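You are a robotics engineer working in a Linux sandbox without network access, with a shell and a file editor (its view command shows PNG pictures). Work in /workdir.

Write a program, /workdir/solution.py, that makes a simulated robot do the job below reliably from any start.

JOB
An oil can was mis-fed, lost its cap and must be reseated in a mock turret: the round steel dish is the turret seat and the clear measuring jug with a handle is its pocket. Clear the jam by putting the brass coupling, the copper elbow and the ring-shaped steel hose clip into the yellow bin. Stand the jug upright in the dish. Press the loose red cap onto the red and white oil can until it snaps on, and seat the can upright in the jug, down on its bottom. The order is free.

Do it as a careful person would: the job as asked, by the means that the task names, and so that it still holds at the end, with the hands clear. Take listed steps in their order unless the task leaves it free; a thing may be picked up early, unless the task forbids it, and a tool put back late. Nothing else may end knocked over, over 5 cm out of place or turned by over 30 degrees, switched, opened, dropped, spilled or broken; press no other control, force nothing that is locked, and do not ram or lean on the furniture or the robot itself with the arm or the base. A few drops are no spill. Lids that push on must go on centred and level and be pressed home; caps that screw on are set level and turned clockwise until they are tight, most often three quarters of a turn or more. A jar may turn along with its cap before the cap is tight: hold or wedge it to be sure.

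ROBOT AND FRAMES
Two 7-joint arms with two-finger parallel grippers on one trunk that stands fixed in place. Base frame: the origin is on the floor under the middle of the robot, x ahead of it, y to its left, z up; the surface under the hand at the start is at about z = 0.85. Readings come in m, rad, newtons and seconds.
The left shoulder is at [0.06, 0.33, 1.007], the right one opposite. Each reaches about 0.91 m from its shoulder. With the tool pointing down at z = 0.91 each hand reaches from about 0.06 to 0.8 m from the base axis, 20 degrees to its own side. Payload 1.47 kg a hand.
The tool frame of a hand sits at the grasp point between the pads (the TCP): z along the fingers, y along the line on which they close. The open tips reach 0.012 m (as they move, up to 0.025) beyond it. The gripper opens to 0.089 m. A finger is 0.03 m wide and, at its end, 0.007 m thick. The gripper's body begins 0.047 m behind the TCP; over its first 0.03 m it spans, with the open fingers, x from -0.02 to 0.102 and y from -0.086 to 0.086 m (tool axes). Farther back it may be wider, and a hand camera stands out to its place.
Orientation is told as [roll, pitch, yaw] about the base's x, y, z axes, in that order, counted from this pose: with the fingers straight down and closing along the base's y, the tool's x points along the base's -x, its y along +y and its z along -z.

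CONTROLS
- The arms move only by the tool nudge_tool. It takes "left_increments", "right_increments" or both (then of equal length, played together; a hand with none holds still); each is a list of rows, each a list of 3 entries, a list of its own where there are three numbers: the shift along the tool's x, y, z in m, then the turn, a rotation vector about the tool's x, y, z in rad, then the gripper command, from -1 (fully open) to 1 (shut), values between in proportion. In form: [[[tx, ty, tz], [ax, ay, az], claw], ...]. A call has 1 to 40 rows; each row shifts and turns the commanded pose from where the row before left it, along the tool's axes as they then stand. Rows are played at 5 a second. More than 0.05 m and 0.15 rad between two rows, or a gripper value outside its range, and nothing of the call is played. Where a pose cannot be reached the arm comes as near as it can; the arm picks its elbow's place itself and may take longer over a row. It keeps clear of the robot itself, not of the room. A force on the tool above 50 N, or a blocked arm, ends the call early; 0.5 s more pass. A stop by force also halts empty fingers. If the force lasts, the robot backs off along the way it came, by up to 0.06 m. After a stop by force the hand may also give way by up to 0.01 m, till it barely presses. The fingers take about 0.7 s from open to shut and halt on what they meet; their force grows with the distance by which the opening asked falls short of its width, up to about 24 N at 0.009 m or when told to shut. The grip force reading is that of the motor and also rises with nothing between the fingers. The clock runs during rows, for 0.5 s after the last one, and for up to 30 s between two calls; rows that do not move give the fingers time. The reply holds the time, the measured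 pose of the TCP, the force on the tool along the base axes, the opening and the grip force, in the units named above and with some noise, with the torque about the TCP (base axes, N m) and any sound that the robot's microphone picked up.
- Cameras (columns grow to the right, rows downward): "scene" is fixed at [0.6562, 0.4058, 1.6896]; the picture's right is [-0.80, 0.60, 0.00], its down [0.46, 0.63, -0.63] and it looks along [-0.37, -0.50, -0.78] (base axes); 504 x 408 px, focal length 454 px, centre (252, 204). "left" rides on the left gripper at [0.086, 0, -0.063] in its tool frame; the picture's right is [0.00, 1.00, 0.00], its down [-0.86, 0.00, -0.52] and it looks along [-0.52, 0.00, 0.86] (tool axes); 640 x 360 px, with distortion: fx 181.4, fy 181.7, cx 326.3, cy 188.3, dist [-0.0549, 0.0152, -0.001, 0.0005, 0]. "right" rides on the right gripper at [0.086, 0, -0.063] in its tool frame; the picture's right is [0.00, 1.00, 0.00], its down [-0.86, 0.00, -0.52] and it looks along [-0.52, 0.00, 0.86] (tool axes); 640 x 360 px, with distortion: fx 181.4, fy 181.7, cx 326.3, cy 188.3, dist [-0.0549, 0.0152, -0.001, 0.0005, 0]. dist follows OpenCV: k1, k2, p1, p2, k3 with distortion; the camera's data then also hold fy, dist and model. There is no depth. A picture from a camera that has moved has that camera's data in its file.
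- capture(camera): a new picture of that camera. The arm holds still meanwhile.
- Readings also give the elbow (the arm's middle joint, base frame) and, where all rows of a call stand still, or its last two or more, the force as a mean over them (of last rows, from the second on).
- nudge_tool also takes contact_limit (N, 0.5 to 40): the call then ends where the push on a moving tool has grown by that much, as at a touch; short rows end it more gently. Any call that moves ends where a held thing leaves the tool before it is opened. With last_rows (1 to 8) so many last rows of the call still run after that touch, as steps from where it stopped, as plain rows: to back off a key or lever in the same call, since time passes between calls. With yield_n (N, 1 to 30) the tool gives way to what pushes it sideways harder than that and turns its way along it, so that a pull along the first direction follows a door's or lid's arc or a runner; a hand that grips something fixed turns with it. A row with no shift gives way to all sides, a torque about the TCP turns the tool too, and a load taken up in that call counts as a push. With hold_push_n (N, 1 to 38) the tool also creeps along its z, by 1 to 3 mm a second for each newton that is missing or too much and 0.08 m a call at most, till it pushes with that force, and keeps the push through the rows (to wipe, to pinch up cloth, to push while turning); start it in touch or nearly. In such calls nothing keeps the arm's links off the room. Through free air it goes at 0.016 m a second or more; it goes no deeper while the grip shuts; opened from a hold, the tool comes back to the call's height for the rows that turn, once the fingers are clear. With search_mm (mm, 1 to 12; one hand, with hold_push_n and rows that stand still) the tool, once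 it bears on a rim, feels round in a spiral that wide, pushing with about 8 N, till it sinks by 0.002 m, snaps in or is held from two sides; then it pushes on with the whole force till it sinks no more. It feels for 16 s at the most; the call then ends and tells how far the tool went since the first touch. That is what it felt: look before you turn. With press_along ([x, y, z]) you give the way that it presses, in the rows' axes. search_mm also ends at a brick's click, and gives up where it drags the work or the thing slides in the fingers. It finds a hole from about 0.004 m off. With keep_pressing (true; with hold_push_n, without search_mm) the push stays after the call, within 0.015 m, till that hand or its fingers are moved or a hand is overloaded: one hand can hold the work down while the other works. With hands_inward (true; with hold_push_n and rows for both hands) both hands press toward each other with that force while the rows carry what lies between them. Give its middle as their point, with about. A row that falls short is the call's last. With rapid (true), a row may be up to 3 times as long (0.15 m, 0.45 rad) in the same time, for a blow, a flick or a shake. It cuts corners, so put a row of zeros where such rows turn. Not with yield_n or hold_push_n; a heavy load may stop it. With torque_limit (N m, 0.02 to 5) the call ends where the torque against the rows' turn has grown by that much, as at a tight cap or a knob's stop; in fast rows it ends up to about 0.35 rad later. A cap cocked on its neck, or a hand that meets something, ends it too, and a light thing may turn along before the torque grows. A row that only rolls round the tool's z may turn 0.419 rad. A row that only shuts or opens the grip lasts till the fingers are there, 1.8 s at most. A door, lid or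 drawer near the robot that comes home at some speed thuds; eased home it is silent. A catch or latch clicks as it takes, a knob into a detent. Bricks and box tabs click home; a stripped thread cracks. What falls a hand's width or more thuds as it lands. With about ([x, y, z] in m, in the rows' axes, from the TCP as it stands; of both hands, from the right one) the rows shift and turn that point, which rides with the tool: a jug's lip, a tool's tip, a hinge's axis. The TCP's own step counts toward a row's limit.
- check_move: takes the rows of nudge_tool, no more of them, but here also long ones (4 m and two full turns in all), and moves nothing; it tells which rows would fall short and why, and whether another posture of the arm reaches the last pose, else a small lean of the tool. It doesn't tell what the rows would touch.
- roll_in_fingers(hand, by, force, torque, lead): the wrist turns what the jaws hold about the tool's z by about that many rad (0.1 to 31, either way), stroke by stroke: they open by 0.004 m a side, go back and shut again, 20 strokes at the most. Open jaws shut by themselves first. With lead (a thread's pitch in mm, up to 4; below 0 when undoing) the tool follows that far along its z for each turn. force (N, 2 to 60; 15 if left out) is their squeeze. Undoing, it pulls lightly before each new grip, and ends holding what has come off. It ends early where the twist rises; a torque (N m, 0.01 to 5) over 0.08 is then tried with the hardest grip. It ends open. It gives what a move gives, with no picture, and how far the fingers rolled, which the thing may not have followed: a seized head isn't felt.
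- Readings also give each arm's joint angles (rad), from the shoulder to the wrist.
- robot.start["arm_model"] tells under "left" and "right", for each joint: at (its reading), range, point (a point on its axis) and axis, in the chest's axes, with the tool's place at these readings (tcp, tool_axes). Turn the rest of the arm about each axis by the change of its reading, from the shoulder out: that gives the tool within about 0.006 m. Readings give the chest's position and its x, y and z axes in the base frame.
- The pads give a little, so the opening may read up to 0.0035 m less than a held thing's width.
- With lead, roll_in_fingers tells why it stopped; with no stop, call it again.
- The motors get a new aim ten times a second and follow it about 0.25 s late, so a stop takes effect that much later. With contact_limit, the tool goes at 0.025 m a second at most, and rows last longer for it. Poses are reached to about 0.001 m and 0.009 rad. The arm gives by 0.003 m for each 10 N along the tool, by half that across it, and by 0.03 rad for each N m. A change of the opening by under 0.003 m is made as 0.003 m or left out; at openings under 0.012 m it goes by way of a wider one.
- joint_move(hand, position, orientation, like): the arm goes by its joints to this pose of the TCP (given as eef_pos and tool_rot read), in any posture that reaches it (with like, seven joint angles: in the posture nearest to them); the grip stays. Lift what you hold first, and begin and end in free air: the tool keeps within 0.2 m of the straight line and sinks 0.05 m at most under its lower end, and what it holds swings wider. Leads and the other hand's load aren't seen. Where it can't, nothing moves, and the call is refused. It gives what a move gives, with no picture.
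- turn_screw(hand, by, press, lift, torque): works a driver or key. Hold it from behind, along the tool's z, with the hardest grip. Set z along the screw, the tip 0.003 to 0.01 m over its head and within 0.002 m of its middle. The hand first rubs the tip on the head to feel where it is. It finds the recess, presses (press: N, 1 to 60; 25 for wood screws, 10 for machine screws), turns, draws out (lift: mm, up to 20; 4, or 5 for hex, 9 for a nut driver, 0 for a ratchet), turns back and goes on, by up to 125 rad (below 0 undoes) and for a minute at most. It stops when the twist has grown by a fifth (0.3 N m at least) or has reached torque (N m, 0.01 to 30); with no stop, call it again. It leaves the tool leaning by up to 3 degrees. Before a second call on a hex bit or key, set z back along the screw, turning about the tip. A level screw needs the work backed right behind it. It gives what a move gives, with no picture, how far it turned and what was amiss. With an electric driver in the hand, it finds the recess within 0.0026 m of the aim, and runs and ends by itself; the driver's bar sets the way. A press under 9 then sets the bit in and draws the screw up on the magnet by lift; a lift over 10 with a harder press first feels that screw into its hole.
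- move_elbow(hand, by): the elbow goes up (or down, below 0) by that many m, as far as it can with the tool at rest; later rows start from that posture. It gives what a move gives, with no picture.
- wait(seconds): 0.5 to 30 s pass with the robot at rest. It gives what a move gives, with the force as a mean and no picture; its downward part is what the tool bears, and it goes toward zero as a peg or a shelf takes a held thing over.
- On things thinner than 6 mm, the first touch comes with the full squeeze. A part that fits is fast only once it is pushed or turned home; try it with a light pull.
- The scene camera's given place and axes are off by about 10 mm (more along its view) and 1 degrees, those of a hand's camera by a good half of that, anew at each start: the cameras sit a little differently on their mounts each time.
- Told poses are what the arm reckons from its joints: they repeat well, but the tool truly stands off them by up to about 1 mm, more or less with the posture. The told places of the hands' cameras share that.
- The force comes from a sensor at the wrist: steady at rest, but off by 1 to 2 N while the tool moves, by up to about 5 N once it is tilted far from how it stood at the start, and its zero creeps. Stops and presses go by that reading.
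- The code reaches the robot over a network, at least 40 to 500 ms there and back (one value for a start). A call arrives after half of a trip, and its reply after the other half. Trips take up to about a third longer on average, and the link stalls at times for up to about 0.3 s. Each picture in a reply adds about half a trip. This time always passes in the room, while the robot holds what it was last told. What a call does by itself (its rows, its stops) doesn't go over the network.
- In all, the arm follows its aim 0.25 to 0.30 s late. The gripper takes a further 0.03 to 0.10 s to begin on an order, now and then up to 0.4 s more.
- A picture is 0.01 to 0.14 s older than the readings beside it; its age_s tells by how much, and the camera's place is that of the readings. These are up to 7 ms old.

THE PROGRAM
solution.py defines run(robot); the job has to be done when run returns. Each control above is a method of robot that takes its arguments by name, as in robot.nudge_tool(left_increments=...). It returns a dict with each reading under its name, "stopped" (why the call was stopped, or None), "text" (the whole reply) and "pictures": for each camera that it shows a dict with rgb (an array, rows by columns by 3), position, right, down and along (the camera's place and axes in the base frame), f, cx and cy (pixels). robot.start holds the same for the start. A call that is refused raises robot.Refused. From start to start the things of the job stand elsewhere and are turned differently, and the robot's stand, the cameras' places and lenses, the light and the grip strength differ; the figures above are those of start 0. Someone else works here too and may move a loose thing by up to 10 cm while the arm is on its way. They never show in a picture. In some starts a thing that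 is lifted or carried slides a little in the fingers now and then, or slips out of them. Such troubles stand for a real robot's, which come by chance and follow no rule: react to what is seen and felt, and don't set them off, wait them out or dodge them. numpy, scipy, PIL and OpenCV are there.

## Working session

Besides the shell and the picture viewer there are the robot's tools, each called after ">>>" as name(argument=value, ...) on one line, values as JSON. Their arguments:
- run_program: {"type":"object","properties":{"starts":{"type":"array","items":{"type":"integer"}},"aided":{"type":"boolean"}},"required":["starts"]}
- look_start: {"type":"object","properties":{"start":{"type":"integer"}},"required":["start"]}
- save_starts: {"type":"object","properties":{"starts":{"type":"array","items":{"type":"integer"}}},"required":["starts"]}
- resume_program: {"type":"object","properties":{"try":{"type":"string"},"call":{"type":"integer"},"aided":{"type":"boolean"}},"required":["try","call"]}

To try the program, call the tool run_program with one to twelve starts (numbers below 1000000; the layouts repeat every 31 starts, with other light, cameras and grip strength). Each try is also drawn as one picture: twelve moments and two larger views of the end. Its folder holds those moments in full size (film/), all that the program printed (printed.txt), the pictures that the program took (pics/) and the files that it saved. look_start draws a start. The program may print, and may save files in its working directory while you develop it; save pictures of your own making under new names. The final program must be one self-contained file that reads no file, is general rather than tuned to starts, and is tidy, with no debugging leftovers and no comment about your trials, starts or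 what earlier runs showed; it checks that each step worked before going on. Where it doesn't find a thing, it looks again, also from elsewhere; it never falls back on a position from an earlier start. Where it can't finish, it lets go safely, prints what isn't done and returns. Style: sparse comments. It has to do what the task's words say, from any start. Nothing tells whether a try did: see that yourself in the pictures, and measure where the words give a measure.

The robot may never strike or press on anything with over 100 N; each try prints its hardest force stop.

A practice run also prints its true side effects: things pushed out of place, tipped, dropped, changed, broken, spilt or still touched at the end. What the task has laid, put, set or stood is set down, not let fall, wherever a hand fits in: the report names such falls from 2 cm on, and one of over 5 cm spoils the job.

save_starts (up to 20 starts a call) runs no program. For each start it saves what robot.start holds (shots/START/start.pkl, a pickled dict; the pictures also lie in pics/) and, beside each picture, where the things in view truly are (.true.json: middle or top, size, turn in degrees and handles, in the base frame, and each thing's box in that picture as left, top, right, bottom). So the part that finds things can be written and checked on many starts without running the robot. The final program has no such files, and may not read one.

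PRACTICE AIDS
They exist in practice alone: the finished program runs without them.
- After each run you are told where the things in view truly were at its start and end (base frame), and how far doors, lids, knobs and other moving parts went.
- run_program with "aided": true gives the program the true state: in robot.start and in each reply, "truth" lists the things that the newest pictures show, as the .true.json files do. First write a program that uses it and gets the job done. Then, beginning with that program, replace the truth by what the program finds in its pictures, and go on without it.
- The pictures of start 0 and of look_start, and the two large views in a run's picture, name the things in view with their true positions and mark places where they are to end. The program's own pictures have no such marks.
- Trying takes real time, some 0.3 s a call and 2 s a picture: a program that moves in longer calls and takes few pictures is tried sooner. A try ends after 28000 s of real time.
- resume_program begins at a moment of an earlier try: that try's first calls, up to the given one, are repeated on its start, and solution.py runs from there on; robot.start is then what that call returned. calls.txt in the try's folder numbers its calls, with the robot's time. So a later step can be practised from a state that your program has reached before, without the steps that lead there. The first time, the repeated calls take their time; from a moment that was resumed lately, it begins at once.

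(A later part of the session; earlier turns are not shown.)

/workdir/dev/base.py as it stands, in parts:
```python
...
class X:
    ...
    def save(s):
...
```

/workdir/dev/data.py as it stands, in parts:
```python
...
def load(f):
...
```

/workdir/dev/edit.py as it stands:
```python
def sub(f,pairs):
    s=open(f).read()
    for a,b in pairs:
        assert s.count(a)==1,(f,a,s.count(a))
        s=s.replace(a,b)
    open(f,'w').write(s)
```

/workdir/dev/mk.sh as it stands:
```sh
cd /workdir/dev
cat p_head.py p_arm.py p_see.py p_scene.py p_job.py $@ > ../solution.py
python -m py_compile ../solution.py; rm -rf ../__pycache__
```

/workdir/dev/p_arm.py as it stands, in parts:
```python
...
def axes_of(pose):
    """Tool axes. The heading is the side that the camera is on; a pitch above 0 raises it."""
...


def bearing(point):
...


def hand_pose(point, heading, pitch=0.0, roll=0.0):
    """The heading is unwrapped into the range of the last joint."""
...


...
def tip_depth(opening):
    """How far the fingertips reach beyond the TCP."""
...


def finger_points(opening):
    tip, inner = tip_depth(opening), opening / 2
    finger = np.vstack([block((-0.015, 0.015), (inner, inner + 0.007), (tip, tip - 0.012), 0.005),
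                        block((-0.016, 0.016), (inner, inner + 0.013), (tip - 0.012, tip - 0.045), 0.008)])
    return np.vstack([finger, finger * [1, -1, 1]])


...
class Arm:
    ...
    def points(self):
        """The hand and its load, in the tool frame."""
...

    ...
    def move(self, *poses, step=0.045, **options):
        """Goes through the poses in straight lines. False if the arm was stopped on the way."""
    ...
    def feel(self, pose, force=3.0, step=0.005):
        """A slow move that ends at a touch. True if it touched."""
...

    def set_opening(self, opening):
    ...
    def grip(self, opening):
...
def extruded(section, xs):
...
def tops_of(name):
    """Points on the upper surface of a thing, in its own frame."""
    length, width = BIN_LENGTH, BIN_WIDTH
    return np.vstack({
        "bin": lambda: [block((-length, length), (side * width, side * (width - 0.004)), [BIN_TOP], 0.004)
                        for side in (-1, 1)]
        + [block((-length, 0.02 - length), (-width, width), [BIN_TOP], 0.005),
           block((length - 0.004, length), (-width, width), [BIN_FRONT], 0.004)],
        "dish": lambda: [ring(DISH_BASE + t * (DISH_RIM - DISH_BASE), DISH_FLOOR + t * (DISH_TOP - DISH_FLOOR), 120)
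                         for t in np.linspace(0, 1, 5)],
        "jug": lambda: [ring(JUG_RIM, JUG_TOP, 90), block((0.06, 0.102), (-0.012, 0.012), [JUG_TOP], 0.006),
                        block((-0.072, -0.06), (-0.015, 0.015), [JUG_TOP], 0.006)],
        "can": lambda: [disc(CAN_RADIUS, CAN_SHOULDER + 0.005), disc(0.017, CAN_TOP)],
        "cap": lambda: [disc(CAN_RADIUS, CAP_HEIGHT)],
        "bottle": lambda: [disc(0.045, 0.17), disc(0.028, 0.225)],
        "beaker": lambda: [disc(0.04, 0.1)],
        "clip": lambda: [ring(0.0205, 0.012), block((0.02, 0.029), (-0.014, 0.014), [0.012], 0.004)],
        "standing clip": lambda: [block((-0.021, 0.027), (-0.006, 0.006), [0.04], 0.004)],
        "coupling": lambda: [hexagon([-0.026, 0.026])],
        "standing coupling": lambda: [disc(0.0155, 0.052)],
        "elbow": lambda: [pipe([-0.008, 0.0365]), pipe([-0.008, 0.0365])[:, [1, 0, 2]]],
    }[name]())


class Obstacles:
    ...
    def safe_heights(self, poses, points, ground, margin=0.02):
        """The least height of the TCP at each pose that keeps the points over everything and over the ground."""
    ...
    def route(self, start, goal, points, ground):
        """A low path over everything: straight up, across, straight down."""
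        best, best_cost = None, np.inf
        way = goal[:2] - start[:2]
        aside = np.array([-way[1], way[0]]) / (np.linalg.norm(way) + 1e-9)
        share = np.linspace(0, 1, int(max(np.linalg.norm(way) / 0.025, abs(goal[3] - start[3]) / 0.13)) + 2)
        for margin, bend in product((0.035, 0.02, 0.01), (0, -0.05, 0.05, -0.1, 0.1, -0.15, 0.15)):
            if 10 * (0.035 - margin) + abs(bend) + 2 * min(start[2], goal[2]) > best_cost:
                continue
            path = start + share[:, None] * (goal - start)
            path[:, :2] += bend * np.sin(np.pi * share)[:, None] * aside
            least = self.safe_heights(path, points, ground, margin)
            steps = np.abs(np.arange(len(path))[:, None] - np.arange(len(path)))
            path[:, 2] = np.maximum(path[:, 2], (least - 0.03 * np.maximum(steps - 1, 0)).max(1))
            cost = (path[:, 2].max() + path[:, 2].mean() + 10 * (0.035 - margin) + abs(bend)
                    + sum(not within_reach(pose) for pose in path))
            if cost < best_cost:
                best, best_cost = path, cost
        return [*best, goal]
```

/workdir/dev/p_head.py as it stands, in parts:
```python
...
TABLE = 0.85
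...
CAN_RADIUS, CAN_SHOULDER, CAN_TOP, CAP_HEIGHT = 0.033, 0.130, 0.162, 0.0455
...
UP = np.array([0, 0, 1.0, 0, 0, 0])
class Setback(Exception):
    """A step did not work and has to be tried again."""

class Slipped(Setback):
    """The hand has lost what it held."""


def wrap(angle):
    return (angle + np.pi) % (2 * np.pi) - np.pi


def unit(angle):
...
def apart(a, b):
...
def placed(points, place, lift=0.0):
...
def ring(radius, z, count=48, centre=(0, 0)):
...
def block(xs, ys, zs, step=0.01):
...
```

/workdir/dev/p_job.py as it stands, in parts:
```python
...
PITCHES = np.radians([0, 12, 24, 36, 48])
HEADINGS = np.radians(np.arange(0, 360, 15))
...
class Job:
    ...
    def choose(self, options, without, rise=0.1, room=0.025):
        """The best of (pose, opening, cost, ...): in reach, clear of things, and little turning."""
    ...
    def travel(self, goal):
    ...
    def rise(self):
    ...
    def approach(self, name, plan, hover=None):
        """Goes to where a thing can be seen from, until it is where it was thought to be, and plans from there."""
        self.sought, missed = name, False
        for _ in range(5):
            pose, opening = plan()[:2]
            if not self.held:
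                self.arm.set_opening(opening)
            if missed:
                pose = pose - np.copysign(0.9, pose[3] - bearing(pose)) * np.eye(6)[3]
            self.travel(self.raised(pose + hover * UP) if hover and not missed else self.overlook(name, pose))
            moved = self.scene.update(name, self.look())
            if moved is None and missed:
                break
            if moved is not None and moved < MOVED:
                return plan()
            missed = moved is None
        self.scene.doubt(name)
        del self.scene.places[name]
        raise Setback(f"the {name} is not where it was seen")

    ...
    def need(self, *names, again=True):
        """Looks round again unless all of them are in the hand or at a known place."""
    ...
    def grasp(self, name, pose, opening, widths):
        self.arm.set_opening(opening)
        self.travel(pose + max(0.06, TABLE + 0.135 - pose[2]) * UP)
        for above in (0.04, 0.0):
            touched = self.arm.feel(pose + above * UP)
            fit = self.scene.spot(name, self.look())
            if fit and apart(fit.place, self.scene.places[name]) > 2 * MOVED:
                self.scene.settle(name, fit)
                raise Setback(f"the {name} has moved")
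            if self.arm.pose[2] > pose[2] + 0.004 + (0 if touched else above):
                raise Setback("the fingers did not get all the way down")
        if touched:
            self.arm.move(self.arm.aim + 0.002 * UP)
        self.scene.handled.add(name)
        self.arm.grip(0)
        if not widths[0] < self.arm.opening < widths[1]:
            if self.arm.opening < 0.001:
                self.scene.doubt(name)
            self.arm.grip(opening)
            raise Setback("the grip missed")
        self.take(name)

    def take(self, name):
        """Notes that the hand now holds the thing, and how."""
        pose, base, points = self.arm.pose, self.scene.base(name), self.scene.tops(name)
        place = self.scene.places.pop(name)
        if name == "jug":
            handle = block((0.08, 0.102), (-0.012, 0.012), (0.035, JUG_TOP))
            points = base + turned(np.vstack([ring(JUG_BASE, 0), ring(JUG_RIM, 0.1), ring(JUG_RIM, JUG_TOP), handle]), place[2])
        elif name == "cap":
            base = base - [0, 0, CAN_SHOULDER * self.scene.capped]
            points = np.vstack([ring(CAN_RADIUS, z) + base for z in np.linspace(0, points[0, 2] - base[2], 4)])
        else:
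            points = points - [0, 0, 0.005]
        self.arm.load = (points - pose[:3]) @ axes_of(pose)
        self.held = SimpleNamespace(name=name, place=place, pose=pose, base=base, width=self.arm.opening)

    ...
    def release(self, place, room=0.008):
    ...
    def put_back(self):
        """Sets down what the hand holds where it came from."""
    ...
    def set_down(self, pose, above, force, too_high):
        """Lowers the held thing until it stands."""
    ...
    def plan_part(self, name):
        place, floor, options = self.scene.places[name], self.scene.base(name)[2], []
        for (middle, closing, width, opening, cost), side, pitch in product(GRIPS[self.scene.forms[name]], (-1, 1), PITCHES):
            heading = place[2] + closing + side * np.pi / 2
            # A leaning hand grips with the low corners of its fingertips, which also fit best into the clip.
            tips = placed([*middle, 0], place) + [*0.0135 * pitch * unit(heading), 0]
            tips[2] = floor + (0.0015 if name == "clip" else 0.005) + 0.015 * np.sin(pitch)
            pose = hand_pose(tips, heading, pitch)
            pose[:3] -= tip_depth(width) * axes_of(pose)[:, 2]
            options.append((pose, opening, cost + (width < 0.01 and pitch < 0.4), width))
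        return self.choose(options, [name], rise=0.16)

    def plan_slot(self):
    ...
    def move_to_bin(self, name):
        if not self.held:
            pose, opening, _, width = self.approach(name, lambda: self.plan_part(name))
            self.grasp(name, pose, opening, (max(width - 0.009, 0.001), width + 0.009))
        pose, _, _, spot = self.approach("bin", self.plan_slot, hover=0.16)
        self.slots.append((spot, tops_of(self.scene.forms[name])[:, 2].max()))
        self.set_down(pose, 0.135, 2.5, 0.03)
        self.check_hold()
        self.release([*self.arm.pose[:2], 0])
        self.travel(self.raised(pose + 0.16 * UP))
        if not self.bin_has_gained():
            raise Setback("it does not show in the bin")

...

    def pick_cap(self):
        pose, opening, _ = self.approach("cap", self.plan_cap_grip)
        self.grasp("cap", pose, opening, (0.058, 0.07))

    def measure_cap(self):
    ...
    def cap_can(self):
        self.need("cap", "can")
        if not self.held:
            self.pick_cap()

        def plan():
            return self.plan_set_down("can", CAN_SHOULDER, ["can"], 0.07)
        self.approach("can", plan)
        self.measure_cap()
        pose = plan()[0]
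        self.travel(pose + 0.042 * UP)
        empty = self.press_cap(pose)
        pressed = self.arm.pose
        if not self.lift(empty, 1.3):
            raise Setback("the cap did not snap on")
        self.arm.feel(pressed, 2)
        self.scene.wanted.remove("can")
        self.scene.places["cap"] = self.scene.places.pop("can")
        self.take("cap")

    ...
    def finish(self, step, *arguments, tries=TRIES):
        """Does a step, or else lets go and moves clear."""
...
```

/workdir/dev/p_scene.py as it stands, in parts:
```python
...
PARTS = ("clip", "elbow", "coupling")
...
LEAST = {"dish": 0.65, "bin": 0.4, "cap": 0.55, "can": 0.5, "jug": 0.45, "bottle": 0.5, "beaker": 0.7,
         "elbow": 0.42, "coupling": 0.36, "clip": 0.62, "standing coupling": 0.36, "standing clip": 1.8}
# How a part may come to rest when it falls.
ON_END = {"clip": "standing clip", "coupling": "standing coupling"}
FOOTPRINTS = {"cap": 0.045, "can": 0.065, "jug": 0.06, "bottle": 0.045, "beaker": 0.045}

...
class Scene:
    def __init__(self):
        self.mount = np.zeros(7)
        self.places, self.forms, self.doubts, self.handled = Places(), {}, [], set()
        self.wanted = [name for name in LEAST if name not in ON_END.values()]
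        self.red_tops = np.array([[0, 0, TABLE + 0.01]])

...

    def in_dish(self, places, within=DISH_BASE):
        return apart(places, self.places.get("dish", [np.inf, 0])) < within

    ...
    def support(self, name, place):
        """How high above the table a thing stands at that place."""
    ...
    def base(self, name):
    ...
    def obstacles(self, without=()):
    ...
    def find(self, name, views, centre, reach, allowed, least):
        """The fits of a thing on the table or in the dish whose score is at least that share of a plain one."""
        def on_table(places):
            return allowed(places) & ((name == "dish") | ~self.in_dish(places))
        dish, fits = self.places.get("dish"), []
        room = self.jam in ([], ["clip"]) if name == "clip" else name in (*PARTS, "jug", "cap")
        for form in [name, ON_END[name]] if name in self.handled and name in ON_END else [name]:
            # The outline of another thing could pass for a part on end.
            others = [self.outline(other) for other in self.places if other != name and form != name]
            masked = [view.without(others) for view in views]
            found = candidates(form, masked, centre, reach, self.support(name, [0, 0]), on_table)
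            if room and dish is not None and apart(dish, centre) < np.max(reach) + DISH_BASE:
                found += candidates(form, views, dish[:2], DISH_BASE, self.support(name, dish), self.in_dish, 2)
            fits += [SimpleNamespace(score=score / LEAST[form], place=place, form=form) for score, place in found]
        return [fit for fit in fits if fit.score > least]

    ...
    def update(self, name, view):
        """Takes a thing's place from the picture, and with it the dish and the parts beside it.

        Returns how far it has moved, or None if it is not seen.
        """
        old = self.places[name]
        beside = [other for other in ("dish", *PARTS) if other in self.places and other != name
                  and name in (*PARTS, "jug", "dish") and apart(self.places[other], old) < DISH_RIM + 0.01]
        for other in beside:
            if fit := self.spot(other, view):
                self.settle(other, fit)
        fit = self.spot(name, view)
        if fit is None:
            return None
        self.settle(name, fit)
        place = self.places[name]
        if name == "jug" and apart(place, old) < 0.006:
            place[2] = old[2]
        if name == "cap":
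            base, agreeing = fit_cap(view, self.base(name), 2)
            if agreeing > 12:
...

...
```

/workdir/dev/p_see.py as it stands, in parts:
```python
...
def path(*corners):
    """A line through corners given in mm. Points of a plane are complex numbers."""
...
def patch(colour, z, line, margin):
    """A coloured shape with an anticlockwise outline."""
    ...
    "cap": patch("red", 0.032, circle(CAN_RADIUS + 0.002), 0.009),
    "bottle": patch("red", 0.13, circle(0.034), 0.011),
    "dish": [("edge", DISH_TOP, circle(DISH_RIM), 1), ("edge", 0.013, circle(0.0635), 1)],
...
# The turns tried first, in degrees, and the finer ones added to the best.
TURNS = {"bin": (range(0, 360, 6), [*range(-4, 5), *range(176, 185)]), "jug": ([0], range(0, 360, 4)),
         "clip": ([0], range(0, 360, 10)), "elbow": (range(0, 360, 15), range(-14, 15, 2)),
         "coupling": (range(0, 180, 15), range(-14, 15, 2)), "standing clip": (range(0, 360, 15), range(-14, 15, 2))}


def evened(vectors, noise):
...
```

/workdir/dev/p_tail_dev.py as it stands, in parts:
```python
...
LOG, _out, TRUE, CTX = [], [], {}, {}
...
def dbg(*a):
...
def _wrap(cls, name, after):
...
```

View /workdir/dev/m1.png

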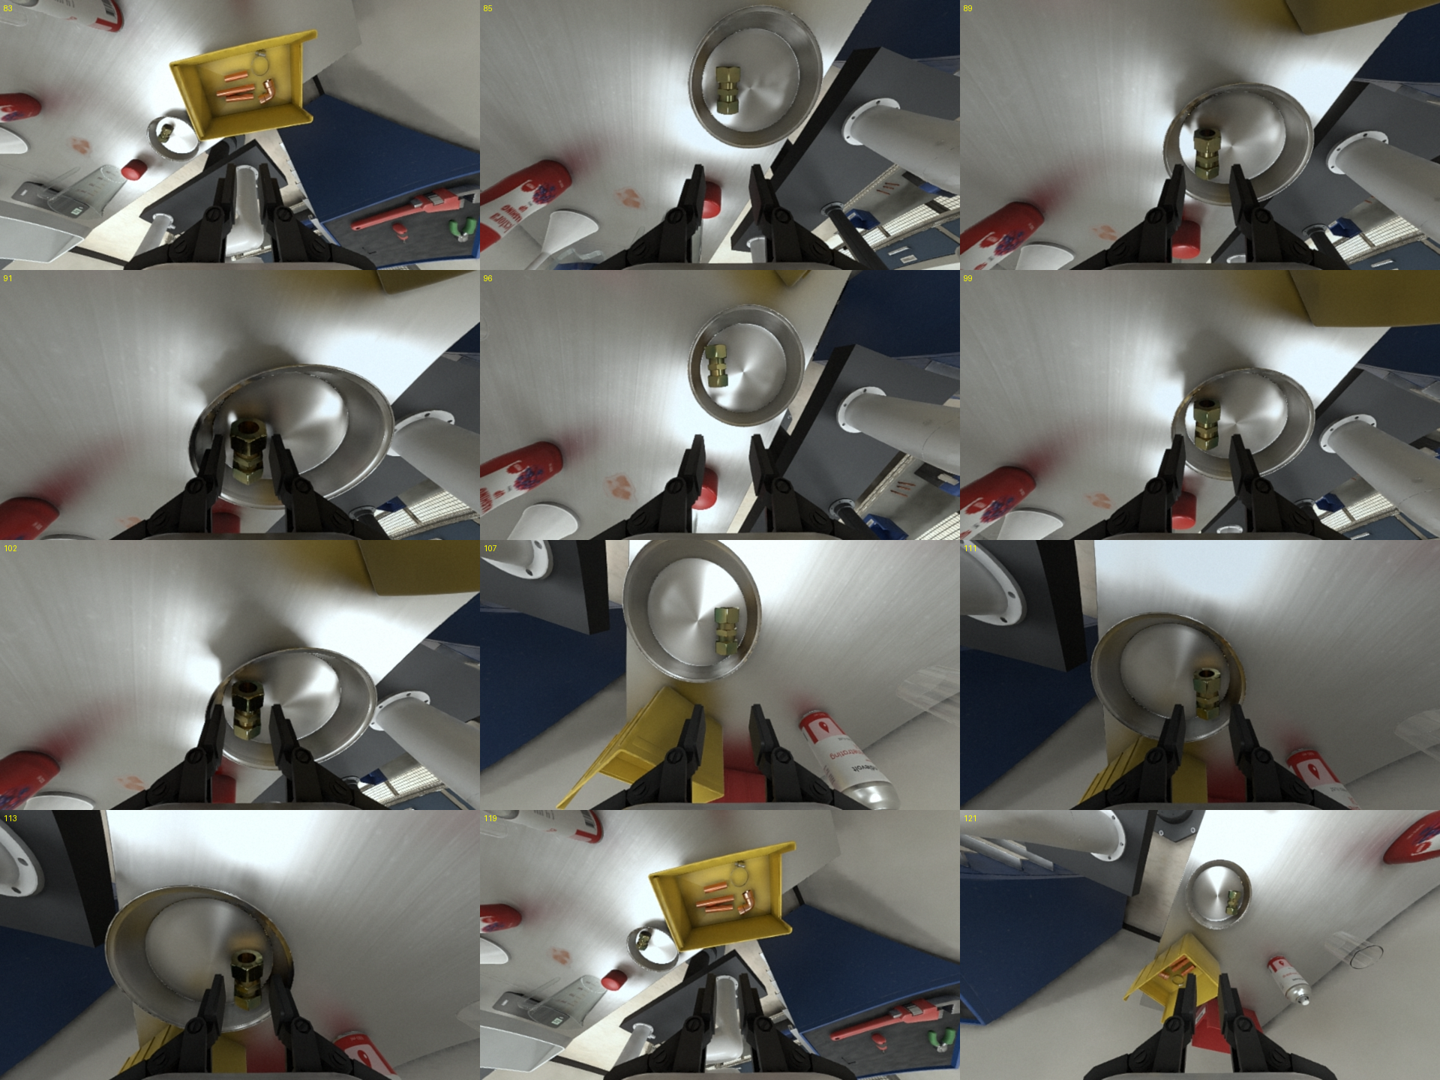

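```bash
cd /workdir/dev; python - <<'E'
from PIL import Image, ImageDraw
import json
ns=[321,325,327,332,334,336,339,342,345,346,357,361,363,367,380,388]
M=Image.new('RGB',(4*640,4*360))
for i,n in enumerate(ns):
    im=Image.open(f'/workdir/runs/025_start1035/pics/{n:03d}_right.png').convert('RGB')
    p=json.load(open(f'/workdir/runs/025_start1035/pics/{n:03d}_right.json'))['position']
    ImageDraw.Draw(im).text((5,5),f'{n} {p}',fill=(255,255,0),font_size=22); M.paste(im,(i%4*640,i//4*360))
M.resize((1600,900)).save('m1.png')
E
```

```text
(no output)
```

View /workdir/dev/m1.png

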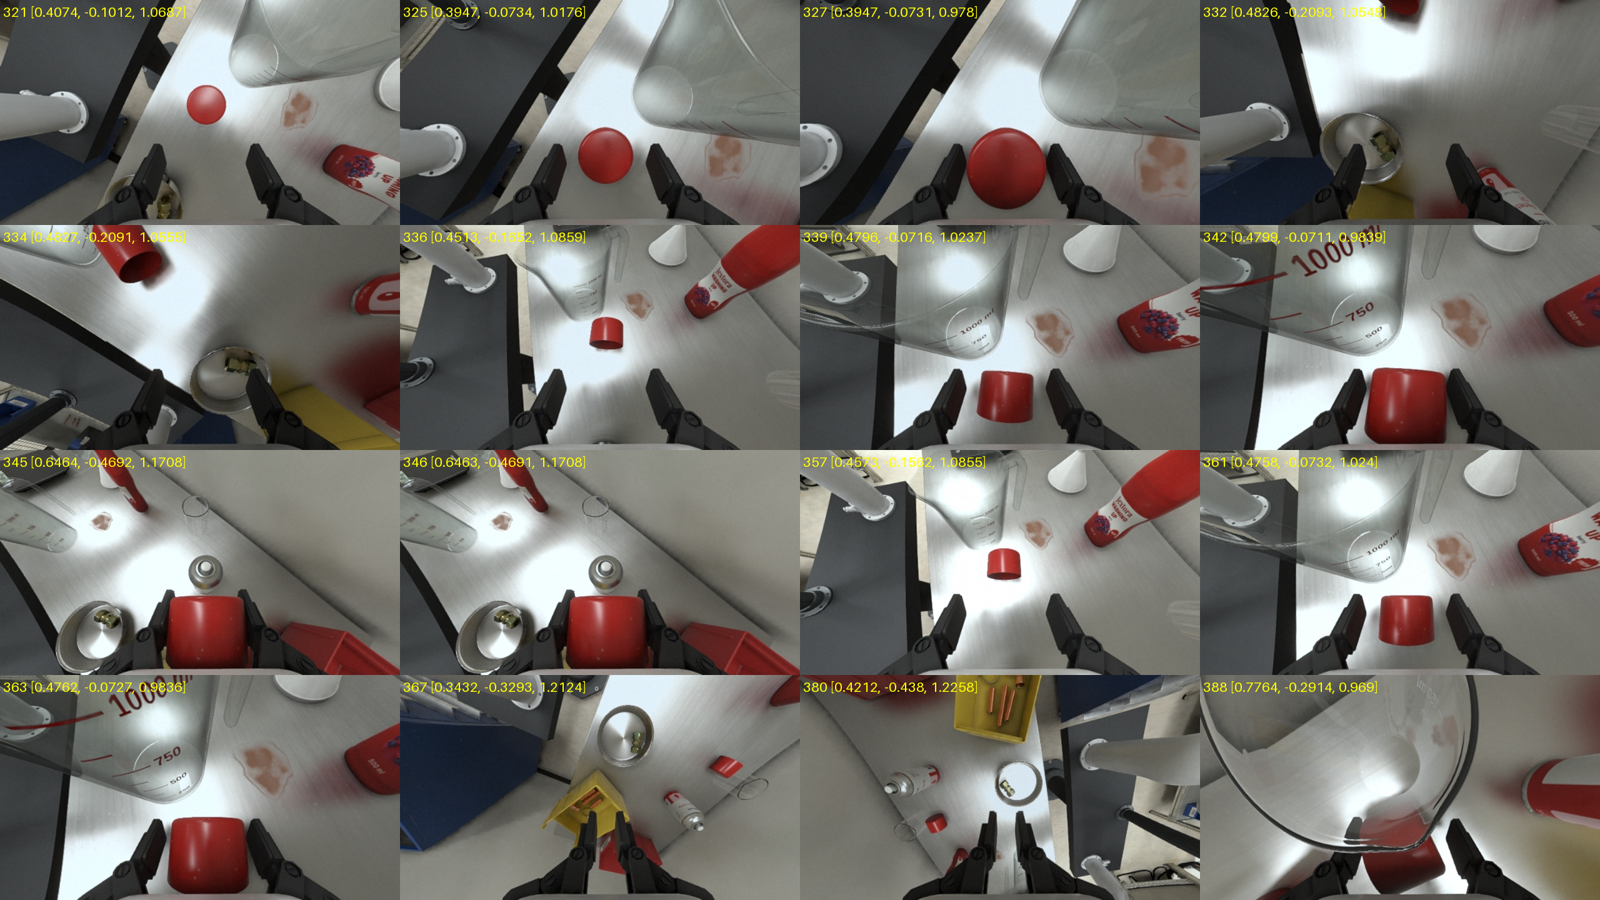

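```bash
cd /workdir/dev; python - <<'E'
from edit import sub
sub('p_head.py',[('''class Slipped(Setback):
    """The hand has lost what it held."""
''','''class Slipped(Setback):
    """The hand has lost what it held."""


class Blocked(Setback):
    """The fingers met something before they were round the thing."""
''')])
sub('p_arm.py',[('''def finger_points(opening):
''','''def tips_at(point, heading, pitch, opening):
    """The pose with the fingertips at a point. A leaning hand has their low corners there."""
    pose = hand_pose(np.add(point, [*0.0135 * pitch * unit(heading), 0.015 * np.sin(pitch)]), heading, pitch)
    pose[:3] -= tip_depth(opening) * axes_of(pose)[:, 2]
    return pose


def finger_points(opening):
'''),
('''        "bottle": lambda:''','''        "lying cap": lambda: [extruded(ring(CAN_RADIUS, 0, 48, (0, CAN_RADIUS))[:, :2], [-CAP_HEIGHT / 2, CAP_HEIGHT / 2])],
        "bottle": lambda:'''),
('''            least = self.safe_heights(path, points, ground, margin)
''','''            least = self.safe_heights(path, points, ground, margin)
            # What only stands beside the start need not be climbed.
            least[0] = least[1]
''')])
sub('p_see.py',[('''    "bottle": patch(''','''    "lying cap": patch("red", 0.036, path(25 - 34j, 25 + 34j, -25 + 34j, -25 - 34j, 25 - 34j), 0.009),
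    "bottle": patch('''),
('''TURNS = {"bin": (range(0, 360, 6), [*range(-4, 5), *range(176, 185)]), "jug": ([0], range(0, 360, 4)),
         "clip": ([0], range(0, 360, 10)), "elbow": (range(0, 360, 15), range(-14, 15, 2)),
         "coupling": (range(0, 180, 15), range(-14, 15, 2)), "standing clip": (range(0, 360, 15), range(-14, 15, 2))}
''','''TURNS = {"bin": (range(0, 360, 6), [*range(-4, 5), *range(176, 185)]),
         "jug": ([0], range(0, 360, 4)), "clip": ([0], range(0, 360, 10)),
         **dict.fromkeys(("elbow", "standing clip"), (range(0, 360, 15), range(-14, 15, 2))),
         **dict.fromkeys(("coupling", "lying cap"), (range(0, 180, 15), range(-14, 15, 2)))}
''')])
sub('p_scene.py',[('''"standing coupling": 0.36, "standing clip": 1.8}
# How a part may come to rest when it falls.
ON_END = {"clip": "standing clip", "coupling": "standing coupling"}
''','''"standing coupling": 0.36, "standing clip": 1.8, "lying cap": 0.55}
# How else a thing may come to rest when it falls.
FALLEN = {"clip": "standing clip", "coupling": "standing coupling", "cap": "lying cap"}
'''),
('''if name not in ON_END.values()]''','''if name not in FALLEN.values()]'''),
('''    def in_dish(self''','''    def may_have_fallen(self, name):
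        return name in FALLEN and name in self.handled and not (name == "cap" and self.capped)

    def in_dish(self'''),
('''        for form in [name, ON_END[name]] if name in self.handled and name in ON_END else [name]:
''','''        for form in [name, FALLEN[name]] if self.may_have_fallen(name) else [name]:
'''),
('''if other != name and form != name]''','''if other != name and name in PARTS and form != name]'''),
('''        if name == "cap":
            base, agreeing''','''        if fit.form == "cap":
            base, agreeing'''),
])
sub('p_job.py',[('''                raise Setback("the fingers did not get all the way down")''','''                raise Blocked("the fingers did not get all the way down")'''),
('''np.linspace(0, points[0, 2] - base[2], 4)''','''np.linspace(0, points[:, 2].max() - base[2], 4)'''),
('''    def take(self, name):''','''    def touch(self, name):
        """Lowers the shut fingertips onto the middle of a thing. True if they met its top where it should be."""
        tops = self.scene.tops(name)
        top = [*tops[:, :2].mean(0), tops[:, 2].max()]
        pose = self.choose([(tips_at(top, *angles, 0), 0, 0) for angles in product(HEADINGS, PITCHES)], [name])[0]
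        self.arm.set_opening(0)
        self.travel(pose + 0.04 * UP)
        return self.arm.feel(pose - 0.009 * UP, 2) and self.arm.pose[2] < pose[2] + 0.008

    def take(self, name):'''),
('''            heading = place[2] + closing + side * np.pi / 2
            # A leaning hand grips with the low corners of its fingertips, which also fit best into the clip.
            tips = placed([*middle, 0], place) + [*0.0135 * pitch * unit(heading), 0]
            tips[2] = floor + (0.0015 if name == "clip" else 0.005) + 0.015 * np.sin(pitch)
            pose = hand_pose(tips, heading, pitch)
            pose[:3] -= tip_depth(width) * axes_of(pose)[:, 2]
            options.append((pose, opening, cost + (width < 0.01 and pitch < 0.4), width))
        return self.choose(options, [name], rise=0.16)
''','''            pose = tips_at(placed([*middle, height], place), place[2] + closing + side * np.pi / 2, pitch, width)
            # Only the corner of a fingertip fits well into the clip.
            options.append((pose, opening, cost + (width < 0.01 and pitch < 0.4), width))
        return self.choose(options, [name], rise=0.16)

    def draw_in(self, name):
        """Draws a part away from the wall of the dish, to make room for a finger."""
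        inward = self.scene.places["dish"][:2] - self.scene.tops(name)[:, :2].mean(0)
        self.rise()
        pressed = -0.0015 * self.touch(name) * UP + self.arm.aim
        self.arm.move(pressed, pressed + [*inward / 2, 0, 0, 0, 0], step=0.004)
        self.scene.places[name][:2] += inward / 2
'''),
('''        place, floor, options = self.scene.places[name], self.scene.base(name)[2], []
''','''        place, options = self.scene.places[name], []
        height = self.scene.support(name, place) + (0.0015 if name == "clip" else 0.005)
'''),
('''            self.grasp(name, pose, opening, (max(width - 0.009, 0.001), width + 0.009))
''','''            try:
                self.grasp(name, pose, opening, (max(width - 0.009, 0.001), width + 0.009))
            except Blocked:
                if name in self.scene.jam:
                    self.draw_in(name)
                raise
'''),
('''    def pick_cap(self):
        pose, opening, _ = self.approach("cap", self.plan_cap_grip)
        self.grasp("cap", pose, opening, (0.058, 0.07))
''','''    def pick_cap(self, plan):
        pose, opening = self.approach("cap", plan)[:2]
        self.grasp("cap", pose, opening, (0.058, 0.07))

    def plan_tipping_grip(self):
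        """Only a hand that leans far can tip the cap. Where there is no room for that, the cap is moved first."""
        lying, options = self.scene.forms["cap"] != "cap", []
        middle = self.scene.base("cap") + [0, 0, CAN_RADIUS if lying else CAP_HEIGHT / 2]
        for heading, pitch in product(self.scene.places["cap"][2] + np.array([0, np.pi]) if lying else HEADINGS, PITCHES):
            pose = hand_pose(middle, heading, pitch)
            pose[:3] -= 0.01 * axes_of(pose)[:, 2]
            options.append((pose, 0.085, 1.3 * (pitch < PITCHES[-1]) + pitch * (1 - np.cos(heading - bearing(middle)))))
        return self.choose(options, ["cap"])

    def tip_cap(self):
        """Sets the cap down in a free place, a quarter turn further over."""
        self.pick_cap(self.plan_tipping_grip)
        pitch, lying, options = self.held.pose[4], self.scene.forms["cap"] != "cap", []
        if pitch > PITCHES[-2:].mean():
            pitch, lying = pitch - np.pi / 2, not lying
        spots = block((0.38, 0.5), (-0.4, 0.1), [TABLE + (CAN_RADIUS if lying else CAP_HEIGHT / 2)], 0.04)
        for spot, room in zip(spots, self.scene.obstacles().tree.query(spots)[0]):
            for skew in np.radians([-40, -20, 0, 20, 40]):
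                pose = hand_pose(spot, bearing(spot) + skew, pitch)
                pose[:3] -= 0.01 * axes_of(pose)[:, 2]
                options.append((pose, 0.08, 20 * max(0.13 - room, 0) + abs(skew) / 2 + apart(spot, self.held.base), spot))
        pose, _, _, spot = self.choose(options, [])
        if not self.set_down(pose, 0.04, 2, 0.012):
            raise Setback("the cap did not meet the bench")
        self.scene.forms["cap"] = "lying cap" if lying else "cap"
        self.release([*spot[:2], pose[3]], 0.016)

    def right_cap(self):
        """A cap that has fallen may lie on its side or on its top, which looks much like an upright one."""
        self.put_back()
        self.need("cap", "can")
        for _ in range(6):
            self.approach("cap", self.plan_cap_grip)
            if self.scene.forms["cap"] == "cap" and self.touch("cap"):
                return self.rise()
            self.rise()
            self.tip_cap()
        raise Setback("the cap does not come upright")
'''),
('''        if not self.held:
            self.pick_cap()

''','''        if not self.held:
            if self.scene.may_have_fallen("cap") and not self.finish(self.right_cap, tries=4):
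                raise Setback("the cap is not upright")
            self.pick_cap(self.plan_cap_grip)

'''),
('''                return
            self.pick_cap()
''','''                return
            self.pick_cap(self.plan_cap_grip)
'''),
])
E
cat > p_tail_cap.py <<'E'


# Practice only: pushes parts against the dish wall, and lets the cap fall.
_clear = Job.clear
def clear(self, name):
    if name == 'clip':
        self.scene.wanted.remove(name); return
    if name not in CTX:
        CTX[name] = 1
        self.need(name, "bin")
        self.approach(name, lambda: self.plan_part(name))
        out = self.scene.tops(name)[:, :2].mean(0) - self.scene.places["dish"][:2]
        out *= (0.046 - np.linalg.norm(out)) / np.linalg.norm(out)
        pressed = -0.0015 * self.touch(name) * UP + self.arm.aim
        self.arm.move(pressed, pressed + [*out, 0, 0, 0, 0], step=0.004)
        self.scene.places[name][:2] += out
        self.rise()
        dbg('PUSHED', name, out)
    return _clear(self, name)
Job.clear = clear
_cap_can = Job.cap_can
def cap_can(self):
    if 'dropped' not in CTX:
        CTX['dropped'] = 1
        self.need('cap', 'can')
        self.pick_cap(self.plan_cap_grip)
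        rng = np.random.default_rng(int(abs(self.arm.pose[0]) * 1e7))
        pose = self.arm.aim + rng.uniform(0.07, 0.11) * UP
        self.arm.move(pose)
        pose = pose.copy(); pose[4] = rng.choice([-0.75, 0.85]); 
        self.arm.move(pose)
        self.arm.grip(0.088)
        self.arm.grip(0.088)
        self.arm.move(self.arm.aim * [1, 1, 1, 1, 0, 1] + 0.05 * UP)
        raise Slipped('DROPPED')
    return _cap_can(self)
Job.cap_can = cap_can
_wrap(Job, 'touch', lambda s, r, n: dbg('TOUCH', n, r, s.arm.pose, s.arm.pose[2] - s.chosen[2]))
_wrap(Job, 'tip_cap', lambda s, r: dbg('TIPPED', s.scene.forms['cap']))
E
sed -i 's/ON_END/FALLEN/g' p_tail_edge3.py; sh mk.sh p_tail_dev.py p_tail_cap.py; awk 'length>130{print FILENAME": "FNR": "length}' p_head.py p_arm.py p_see.py p_scene.py p_job.py
```

```text
(no output)
```

>>> run_program(starts=[1031,1035,1,2], aided=true)

```text
start 1031: the program ran to its end; ended at 1176 s after 569 calls; force stops 0; side effects: none; picture: runs/027_start1031/film.png
truly, at the start (base frame, m): fluxed brass coupling middle [0.403, -0.327, 0.878], turned -1.0 degrees; parts bin middle [0.35, -0.59, 0.912], turned 165.0 degrees; copper elbow middle [0.403, -0.269, 0.876], turned -1.0 degrees; hose clip middle [0.583, -0.397, 0.856], turned -75.0 degrees; measuring jug middle [0.474, 0.102, 0.922], turned 99.0 degrees; steel parts dish middle [0.403, -0.297, 0.871], turned -1.0 degrees; penetrating oil can middle [0.587, -0.049, 0.931], turned 168.0 degrees; washing-up liquid middle [0.67, -0.01, 0.962], turned -90.0 degrees; lid middle [0.36, -0.05, 0.873], turned 0.0 degrees; funnel middle [0.69, 0.19, 0.912], turned 30.0 degrees
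truly, at the end (base frame, m): fluxed brass coupling middle [0.327, -0.542, 0.868], turned 179.0 degrees; parts bin middle [0.35, -0.59, 0.912], turned 164.0 degrees; copper elbow middle [0.394, -0.552, 0.866], turned -102.0 degrees; hose clip middle [0.583, -0.397, 0.856], turned -75.0 degrees; measuring jug middle [0.406, -0.285, 0.936], turned 98.0 degrees; steel parts dish middle [0.403, -0.297, 0.871], turned -1.0 degrees; penetrating oil can middle [0.41, -0.297, 0.949], turned 138.0 degrees; lid middle [0.41, -0.297, 1.021], turned 99.0 degrees; kitchen scale tare button middle [0.384, 0.375, 0.869], slid to -0.0 (shut 0.0, open 0.002); copper pipe offcut middle [0.372, -0.617, 0.862], turned 72.0 degrees; copper pipe offcut middle [0.321, -0.601, 0.862], turned 77.0 degrees; lab beaker middle [0.748, -0.228, 0.897], turned 0.0 degrees; kitchen scale middle [0.47, 0.43, 0.859], turned -90.0 degrees; copper pipe offcut middle [0.348, -0.623, 0.862], turned 74.0 degrees
truly, parts that move: kitchen scale tare button slides from 0 (shut) to 2 (open) mm: -0 at the start, -0 to -0 on the way, -0 at the end
clear elbow: the elbow has moved
clear coupling: the fingers did not get all the way down
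cap can: DROPPED
right cap: the cap did not meet the bench
right cap: the cap did not meet the bench
right cap: the cap did not meet the bench
right cap: the cap did not meet the bench
cap can: the cap is not upright
right cap: the cap did not meet the bench
right cap: the cap did not meet the bench
right cap: the cap did not meet the bench
right cap: the cap did not meet the bench
cap can: the cap is not upright
right cap: the arm fell short
right cap: the cap did not meet the bench
right cap: the grip missed
right cap: the grip missed
cap can: the cap is not upright
right cap: the grip missed
right cap: the grip missed
Done.

start 1035: the program ran to its end; ended at 1069 s after 493 calls; force stops 1, the hardest at 50 N; side effects: none; picture: runs/027_start1035/film.png
truly, at the start (base frame, m): fluxed brass coupling middle [0.432, -0.319, 0.878], turned 107.0 degrees; parts bin middle [0.393, -0.582, 0.912], turned -26.0 degrees; copper elbow middle [0.376, -0.336, 0.876], turned 107.0 degrees; hose clip middle [0.566, -0.348, 0.856], turned 79.0 degrees; measuring jug middle [0.51, 0.054, 0.922], turned 14.0 degrees; steel parts dish middle [0.403, -0.328, 0.871], turned 107.0 degrees; penetrating oil can middle [0.685, -0.432, 0.931], turned -150.0 degrees; lid middle [0.41, -0.1, 0.873], turned 0.0 degrees
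truly, at the end (base frame, m): fluxed brass coupling middle [0.35, -0.614, 0.868], turned 3.0 degrees; parts bin middle [0.393, -0.582, 0.912], turned -26.0 degrees; copper elbow middle [0.386, -0.653, 0.866], turned 142.0 degrees; hose clip middle [0.566, -0.348, 0.856], turned 79.0 degrees; measuring jug middle [0.414, -0.324, 0.936], turned 13.0 degrees; steel parts dish middle [0.399, -0.327, 0.871], turned 108.0 degrees; penetrating oil can middle [0.401, -0.327, 0.949], turned -151.0 degrees; lid middle [0.401, -0.327, 1.021], turned 77.0 degrees; copper pipe offcut middle [0.377, -0.553, 0.862], turned -119.0 degrees; copper pipe offcut middle [0.4, -0.552, 0.862], turned -116.0 degrees; copper pipe offcut middle [0.423, -0.577, 0.862], turned -113.0 degrees; kitchen scale tare button middle [0.434, 0.325, 0.869], slid to -0.0 (shut 0.0, open 0.002)
truly, parts that move: kitchen scale tare button slides from 0 (shut) to 2 (open) mm: -0 at the start, -0 to -0 on the way, -0 at the end
clear coupling: the fingers did not get all the way down
cap can: DROPPED
right cap: the cap is not where it was seen
right cap: the cap is not where it was seen
right cap: the cap is not where it was seen
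right cap: the cap is not where it was seen
cap can: the cap is not upright
right cap: the cap did not meet the bench
right cap: the cap did not meet the bench
right cap: the cap did not meet the bench
right cap: the cap did not meet the bench
cap can: the cap is not upright
right cap: the cap did not meet the bench
right cap: it met something on the way down
right cap: the cap did not meet the bench
right cap: the arm fell short
cap can: the cap is not upright
right cap: the cap did not meet the bench
Done.

start 1: the program crashed; ended at 529 s after 226 calls; force stops 0; side effects: soap is still touched; picture: runs/027_start1/film.png
truly, at the start (base frame, m): fluxed brass coupling middle [0.327, -0.151, 0.878], turned 0.0 degrees; parts bin middle [0.302, -0.349, 0.912], turned -175.0 degrees; copper elbow middle [0.327, -0.093, 0.876], turned 0.0 degrees; hose clip middle [0.551, -0.244, 0.856], turned -145.0 degrees; measuring jug middle [0.32, 0.159, 0.922], turned 10.0 degrees; steel parts dish middle [0.327, -0.121, 0.871], turned 0.0 degrees; penetrating oil can middle [0.483, 0.129, 0.931], turned -79.0 degrees; copper pipe offcut middle [0.33, -0.365, 0.862], turned 92.0 degrees; copper pipe offcut middle [0.312, -0.378, 0.862], turned 95.0 degrees; copper pipe offcut middle [0.279, -0.369, 0.862], turned 98.0 degrees; lid middle [0.31, 0.0, 0.873], turned 0.0 degrees; parts bin middle [0.56, -0.528, 0.912], turned -90.0 degrees; washer middle [0.567, -0.499, 0.855], turned 0.0 degrees; washer middle [0.511, -0.53, 0.855], turned 0.0 degrees
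truly, at the end (base frame, m): fluxed brass coupling middle [0.275, -0.303, 0.868], turned 155.0 degrees; parts bin middle [0.302, -0.349, 0.912], turned -175.0 degrees; copper elbow middle [0.328, -0.31, 0.871], turned -173.0 degrees; hose clip middle [0.551, -0.244, 0.856], turned -145.0 degrees; measuring jug middle [0.334, -0.129, 0.936], turned 6.0 degrees; steel parts dish middle [0.326, -0.123, 0.871], turned 0.0 degrees; penetrating oil can middle [0.483, 0.129, 0.931], turned -79.0 degrees; washing-up liquid middle [0.619, 0.04, 0.956]; lab beaker middle [0.698, -0.068, 0.897], turned 0.0 degrees; funnel middle [0.64, 0.24, 0.912], turned 30.0 degrees; lid middle [0.421, 0.042, 0.873], turned -21.0 degrees; stirring rod middle [0.64, 0.37, 0.853], turned 0.0 degrees; kitchen scale tare button middle [0.334, 0.425, 0.869], slid to -0.0 (shut 0.0, open 0.002); safety goggles middle [0.65, 0.5, 0.887], turned 0.0 degrees; kitchen scale middle [0.42, 0.48, 0.859], turned -90.0 degrees
truly, parts that move: kitchen scale tare button slides from 0 (shut) to 2 (open) mm: -0 at the start, -0 to -0 on the way, -0 at the end
return _attempt(self, step, *a, **k)
                                           ~~~~~~~~^^^^^^^^^^^^^^^^^^^^^
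  File "solution.py", line 1269, in attempt
    step(*arguments)
    ~~~~^^^^^^^^^^^^
  File "solution.py", line 1421, in cap_can
    return _cap_can(self)
  File "solution.py", line 1206, in cap_can
    if self.scene.may_have_fallen("cap") and not self.finish(self.right_cap, tries=4):
                                                 ~~~~~~~~~~~^^^^^^^^^^^^^^^^^^^^^^^^^
  File "solution.py", line 1286, in finish
    done = self.attempt(step, *arguments, tries=tries)
  File "solution.py", line 1375, in _att
    dbg('STEP', step.__name__, *a); return _attempt(self, step, *a, **k)
                                           ~~~~~~~~^^^^^^^^^^^^^^^^^^^^^
  File "solution.py", line 1269, in attempt
    step(*arguments)
    ~~~~^^^^^^^^^^^^
  File "solution.py", line 1180, in right_cap
    self.tip_cap()
    ~~~~~~~~~~~~^^
  File "solution.py", line 1336, in g
    r = f(self, *a, **k); after(self, r, *a, **k); return r
  File "solution.py", line 1155, in tip_cap
    self.pick_cap(self.plan_tipping_grip)
    ~~~~~~~~~~~~~^^^^^^^^^^^^^^^^^^^^^^^^
  File "solution.py", line 1141, in pick_cap
    self.grasp("cap", pose, opening, (0.058, 0.07))
    ~~~~~~~~~~^^^^^^^^^^^^^^^^^^^^^^^^^^^^^^^^^^^^^
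  File "solution.py", line 938, in grasp
    self.travel(pose + max(0.06, TABLE + 0.135 - pose[2]) * UP)
    ~~~~~~~~~~~^^^^^^^^^^^^^^^^^^^^^^^^^^^^^^^^^^^^^^^^^^^^^^^^
  File "solution.py", line 815, in travel
    self.arm.go(*leg, step=step)
    ~~~~~~~~~~~^^^^^^^^^^^^^^^^^
  File "solution.py", line 200, in go
    arrived = self.move(*poses, step=step)
  File "solution.py", line 193, in move
    if not self.play(rows[first:first + 40], **options):
           ~~~~~~~~~^^^^^^^^^^^^^^^^^^^^^^^^^^^^^^^^^^^
  File "solution.py", line 173, in play
    self.reply = self.call("nudge_tool", right_increments=rows, **options)
                 ~~~~~~~~~^^^^^^^^^^^^^^^^^^^^^^^^^^^^^^^^^^^^^^^^^^^^^^^^
  File "solution.py", line 1336, in g
    r = f(self, *a, **k); after(self, r, *a, **k); return r
                          ~~~~~^^^^^^^^^^^^^^^^^^
  File "solution.py", line 1340, in _call
    if 'truth' in r: TRUE.update(true_places(r['truth']))
                                 ~~~~~~~~~~~^^^^^^^^^^^^
  File "solution.py", line 1320, in true_places
    c, a = np.array(t['centre'][:2]), np.radians(t['yaw'])
                                                 ~^^^^^^^
KeyError: 'yaw'

start 2: the program ran to its end; ended at 1947 s after 950 calls; force stops 0; side effects: none; picture: runs/027_start2/film.png
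truly, at the start (base frame, m): fluxed brass coupling middle [0.364, -0.281, 0.878], turned 91.0 degrees; parts bin middle [0.352, -0.49, 0.912], turned 90.0 degrees; copper elbow middle [0.306, -0.283, 0.876], turned 91.0 degrees; hose clip middle [0.489, -0.331, 0.856], turned -87.0 degrees; measuring jug middle [0.332, 0.14, 0.922], turned 7.0 degrees; steel parts dish middle [0.334, -0.282, 0.871], turned 91.0 degrees; penetrating oil can middle [0.525, -0.246, 0.931], turned -88.0 degrees; lid middle [0.36, -0.1, 0.873], turned 0.0 degrees; copper pipe offcut middle [0.334, -0.465, 0.862], turned 3.0 degrees; copper pipe offcut middle [0.322, -0.497, 0.862], turned 0.0 degrees; copper pipe offcut middle [0.334, -0.517, 0.862], turned -3.0 degrees; washing-up liquid middle [0.67, -0.06, 0.962], turned -90.0 degrees
truly, at the end (base frame, m): fluxed brass coupling middle [0.383, -0.517, 0.875], turned -77.0 degrees; parts bin middle [0.352, -0.49, 0.912], turned 90.0 degrees; copper elbow middle [0.405, -0.478, 0.867], turned -105.0 degrees; hose clip middle [0.489, -0.331, 0.856], turned -87.0 degrees; measuring jug middle [0.351, -0.285, 0.936], turned 6.0 degrees; steel parts dish middle [0.334, -0.283, 0.871], turned 92.0 degrees; penetrating oil can middle [0.525, -0.246, 0.931], turned -88.0 degrees; washing-up liquid middle [0.67, -0.06, 0.962], turned -90.0 degrees; lab beaker middle [0.68, -0.2, 0.897], turned 0.0 degrees; lid middle [0.471, 0.033, 0.873], turned 145.0 degrees; funnel middle [0.69, 0.14, 0.912], turned 30.0 degrees; kitchen scale tare button middle [0.384, 0.325, 0.869], slid to -0.0 (shut 0.0, open 0.002); kitchen scale middle [0.47, 0.38, 0.859], turned -90.0 degrees; copper pipe offcut middle [0.334, -0.465, 0.862], turned 3.0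 degrees
truly, parts that move: kitchen scale tare button slides from 0 (shut) to 2 (open) mm: -0 at the start, -0 to -0 on the way, -0 at the end
clear coupling: the coupling has moved
clear coupling: the fingers did not get all the way down
cap can: DROPPED
right cap: the cap is not where it was seen
right cap: the cap has moved
right cap: the cap is not where it was seen
right cap: the cap has moved
cap can: the cap is not upright
right cap: the grip missed
right cap: the grip missed
right cap: the grip missed
right cap: the grip missed
cap can: the cap is not upright
right cap: the grip missed
right cap: the grip missed
right cap: the grip missed
right cap: the grip missed
cap can: the cap is not upright
right cap: the cap has moved
right cap: the grip missed
right cap: the grip missed
right cap: the grip missed
cap can: the cap is not upright
right cap: the grip missed
right cap: the grip missed
right cap: the arm fell short
right cap: the arm fell short
cap can: the cap is not upright
right cap: the cap has moved
right cap: the cap has moved
right cap: the cap has moved
right cap: the cap has moved
cap can: the cap is not upright
right cap: the cap has moved
right cap: the arm fell short
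right cap: the cap has moved
right cap: the cap has moved
cap can: the cap is not upright
right cap: the cap has moved
right cap: the cap does not come upright
right cap: the arm fell short
right cap: the arm fell short
cap can: the cap is not upright
Not done: the cap is not on the can; the can is not seated in the jug.
```

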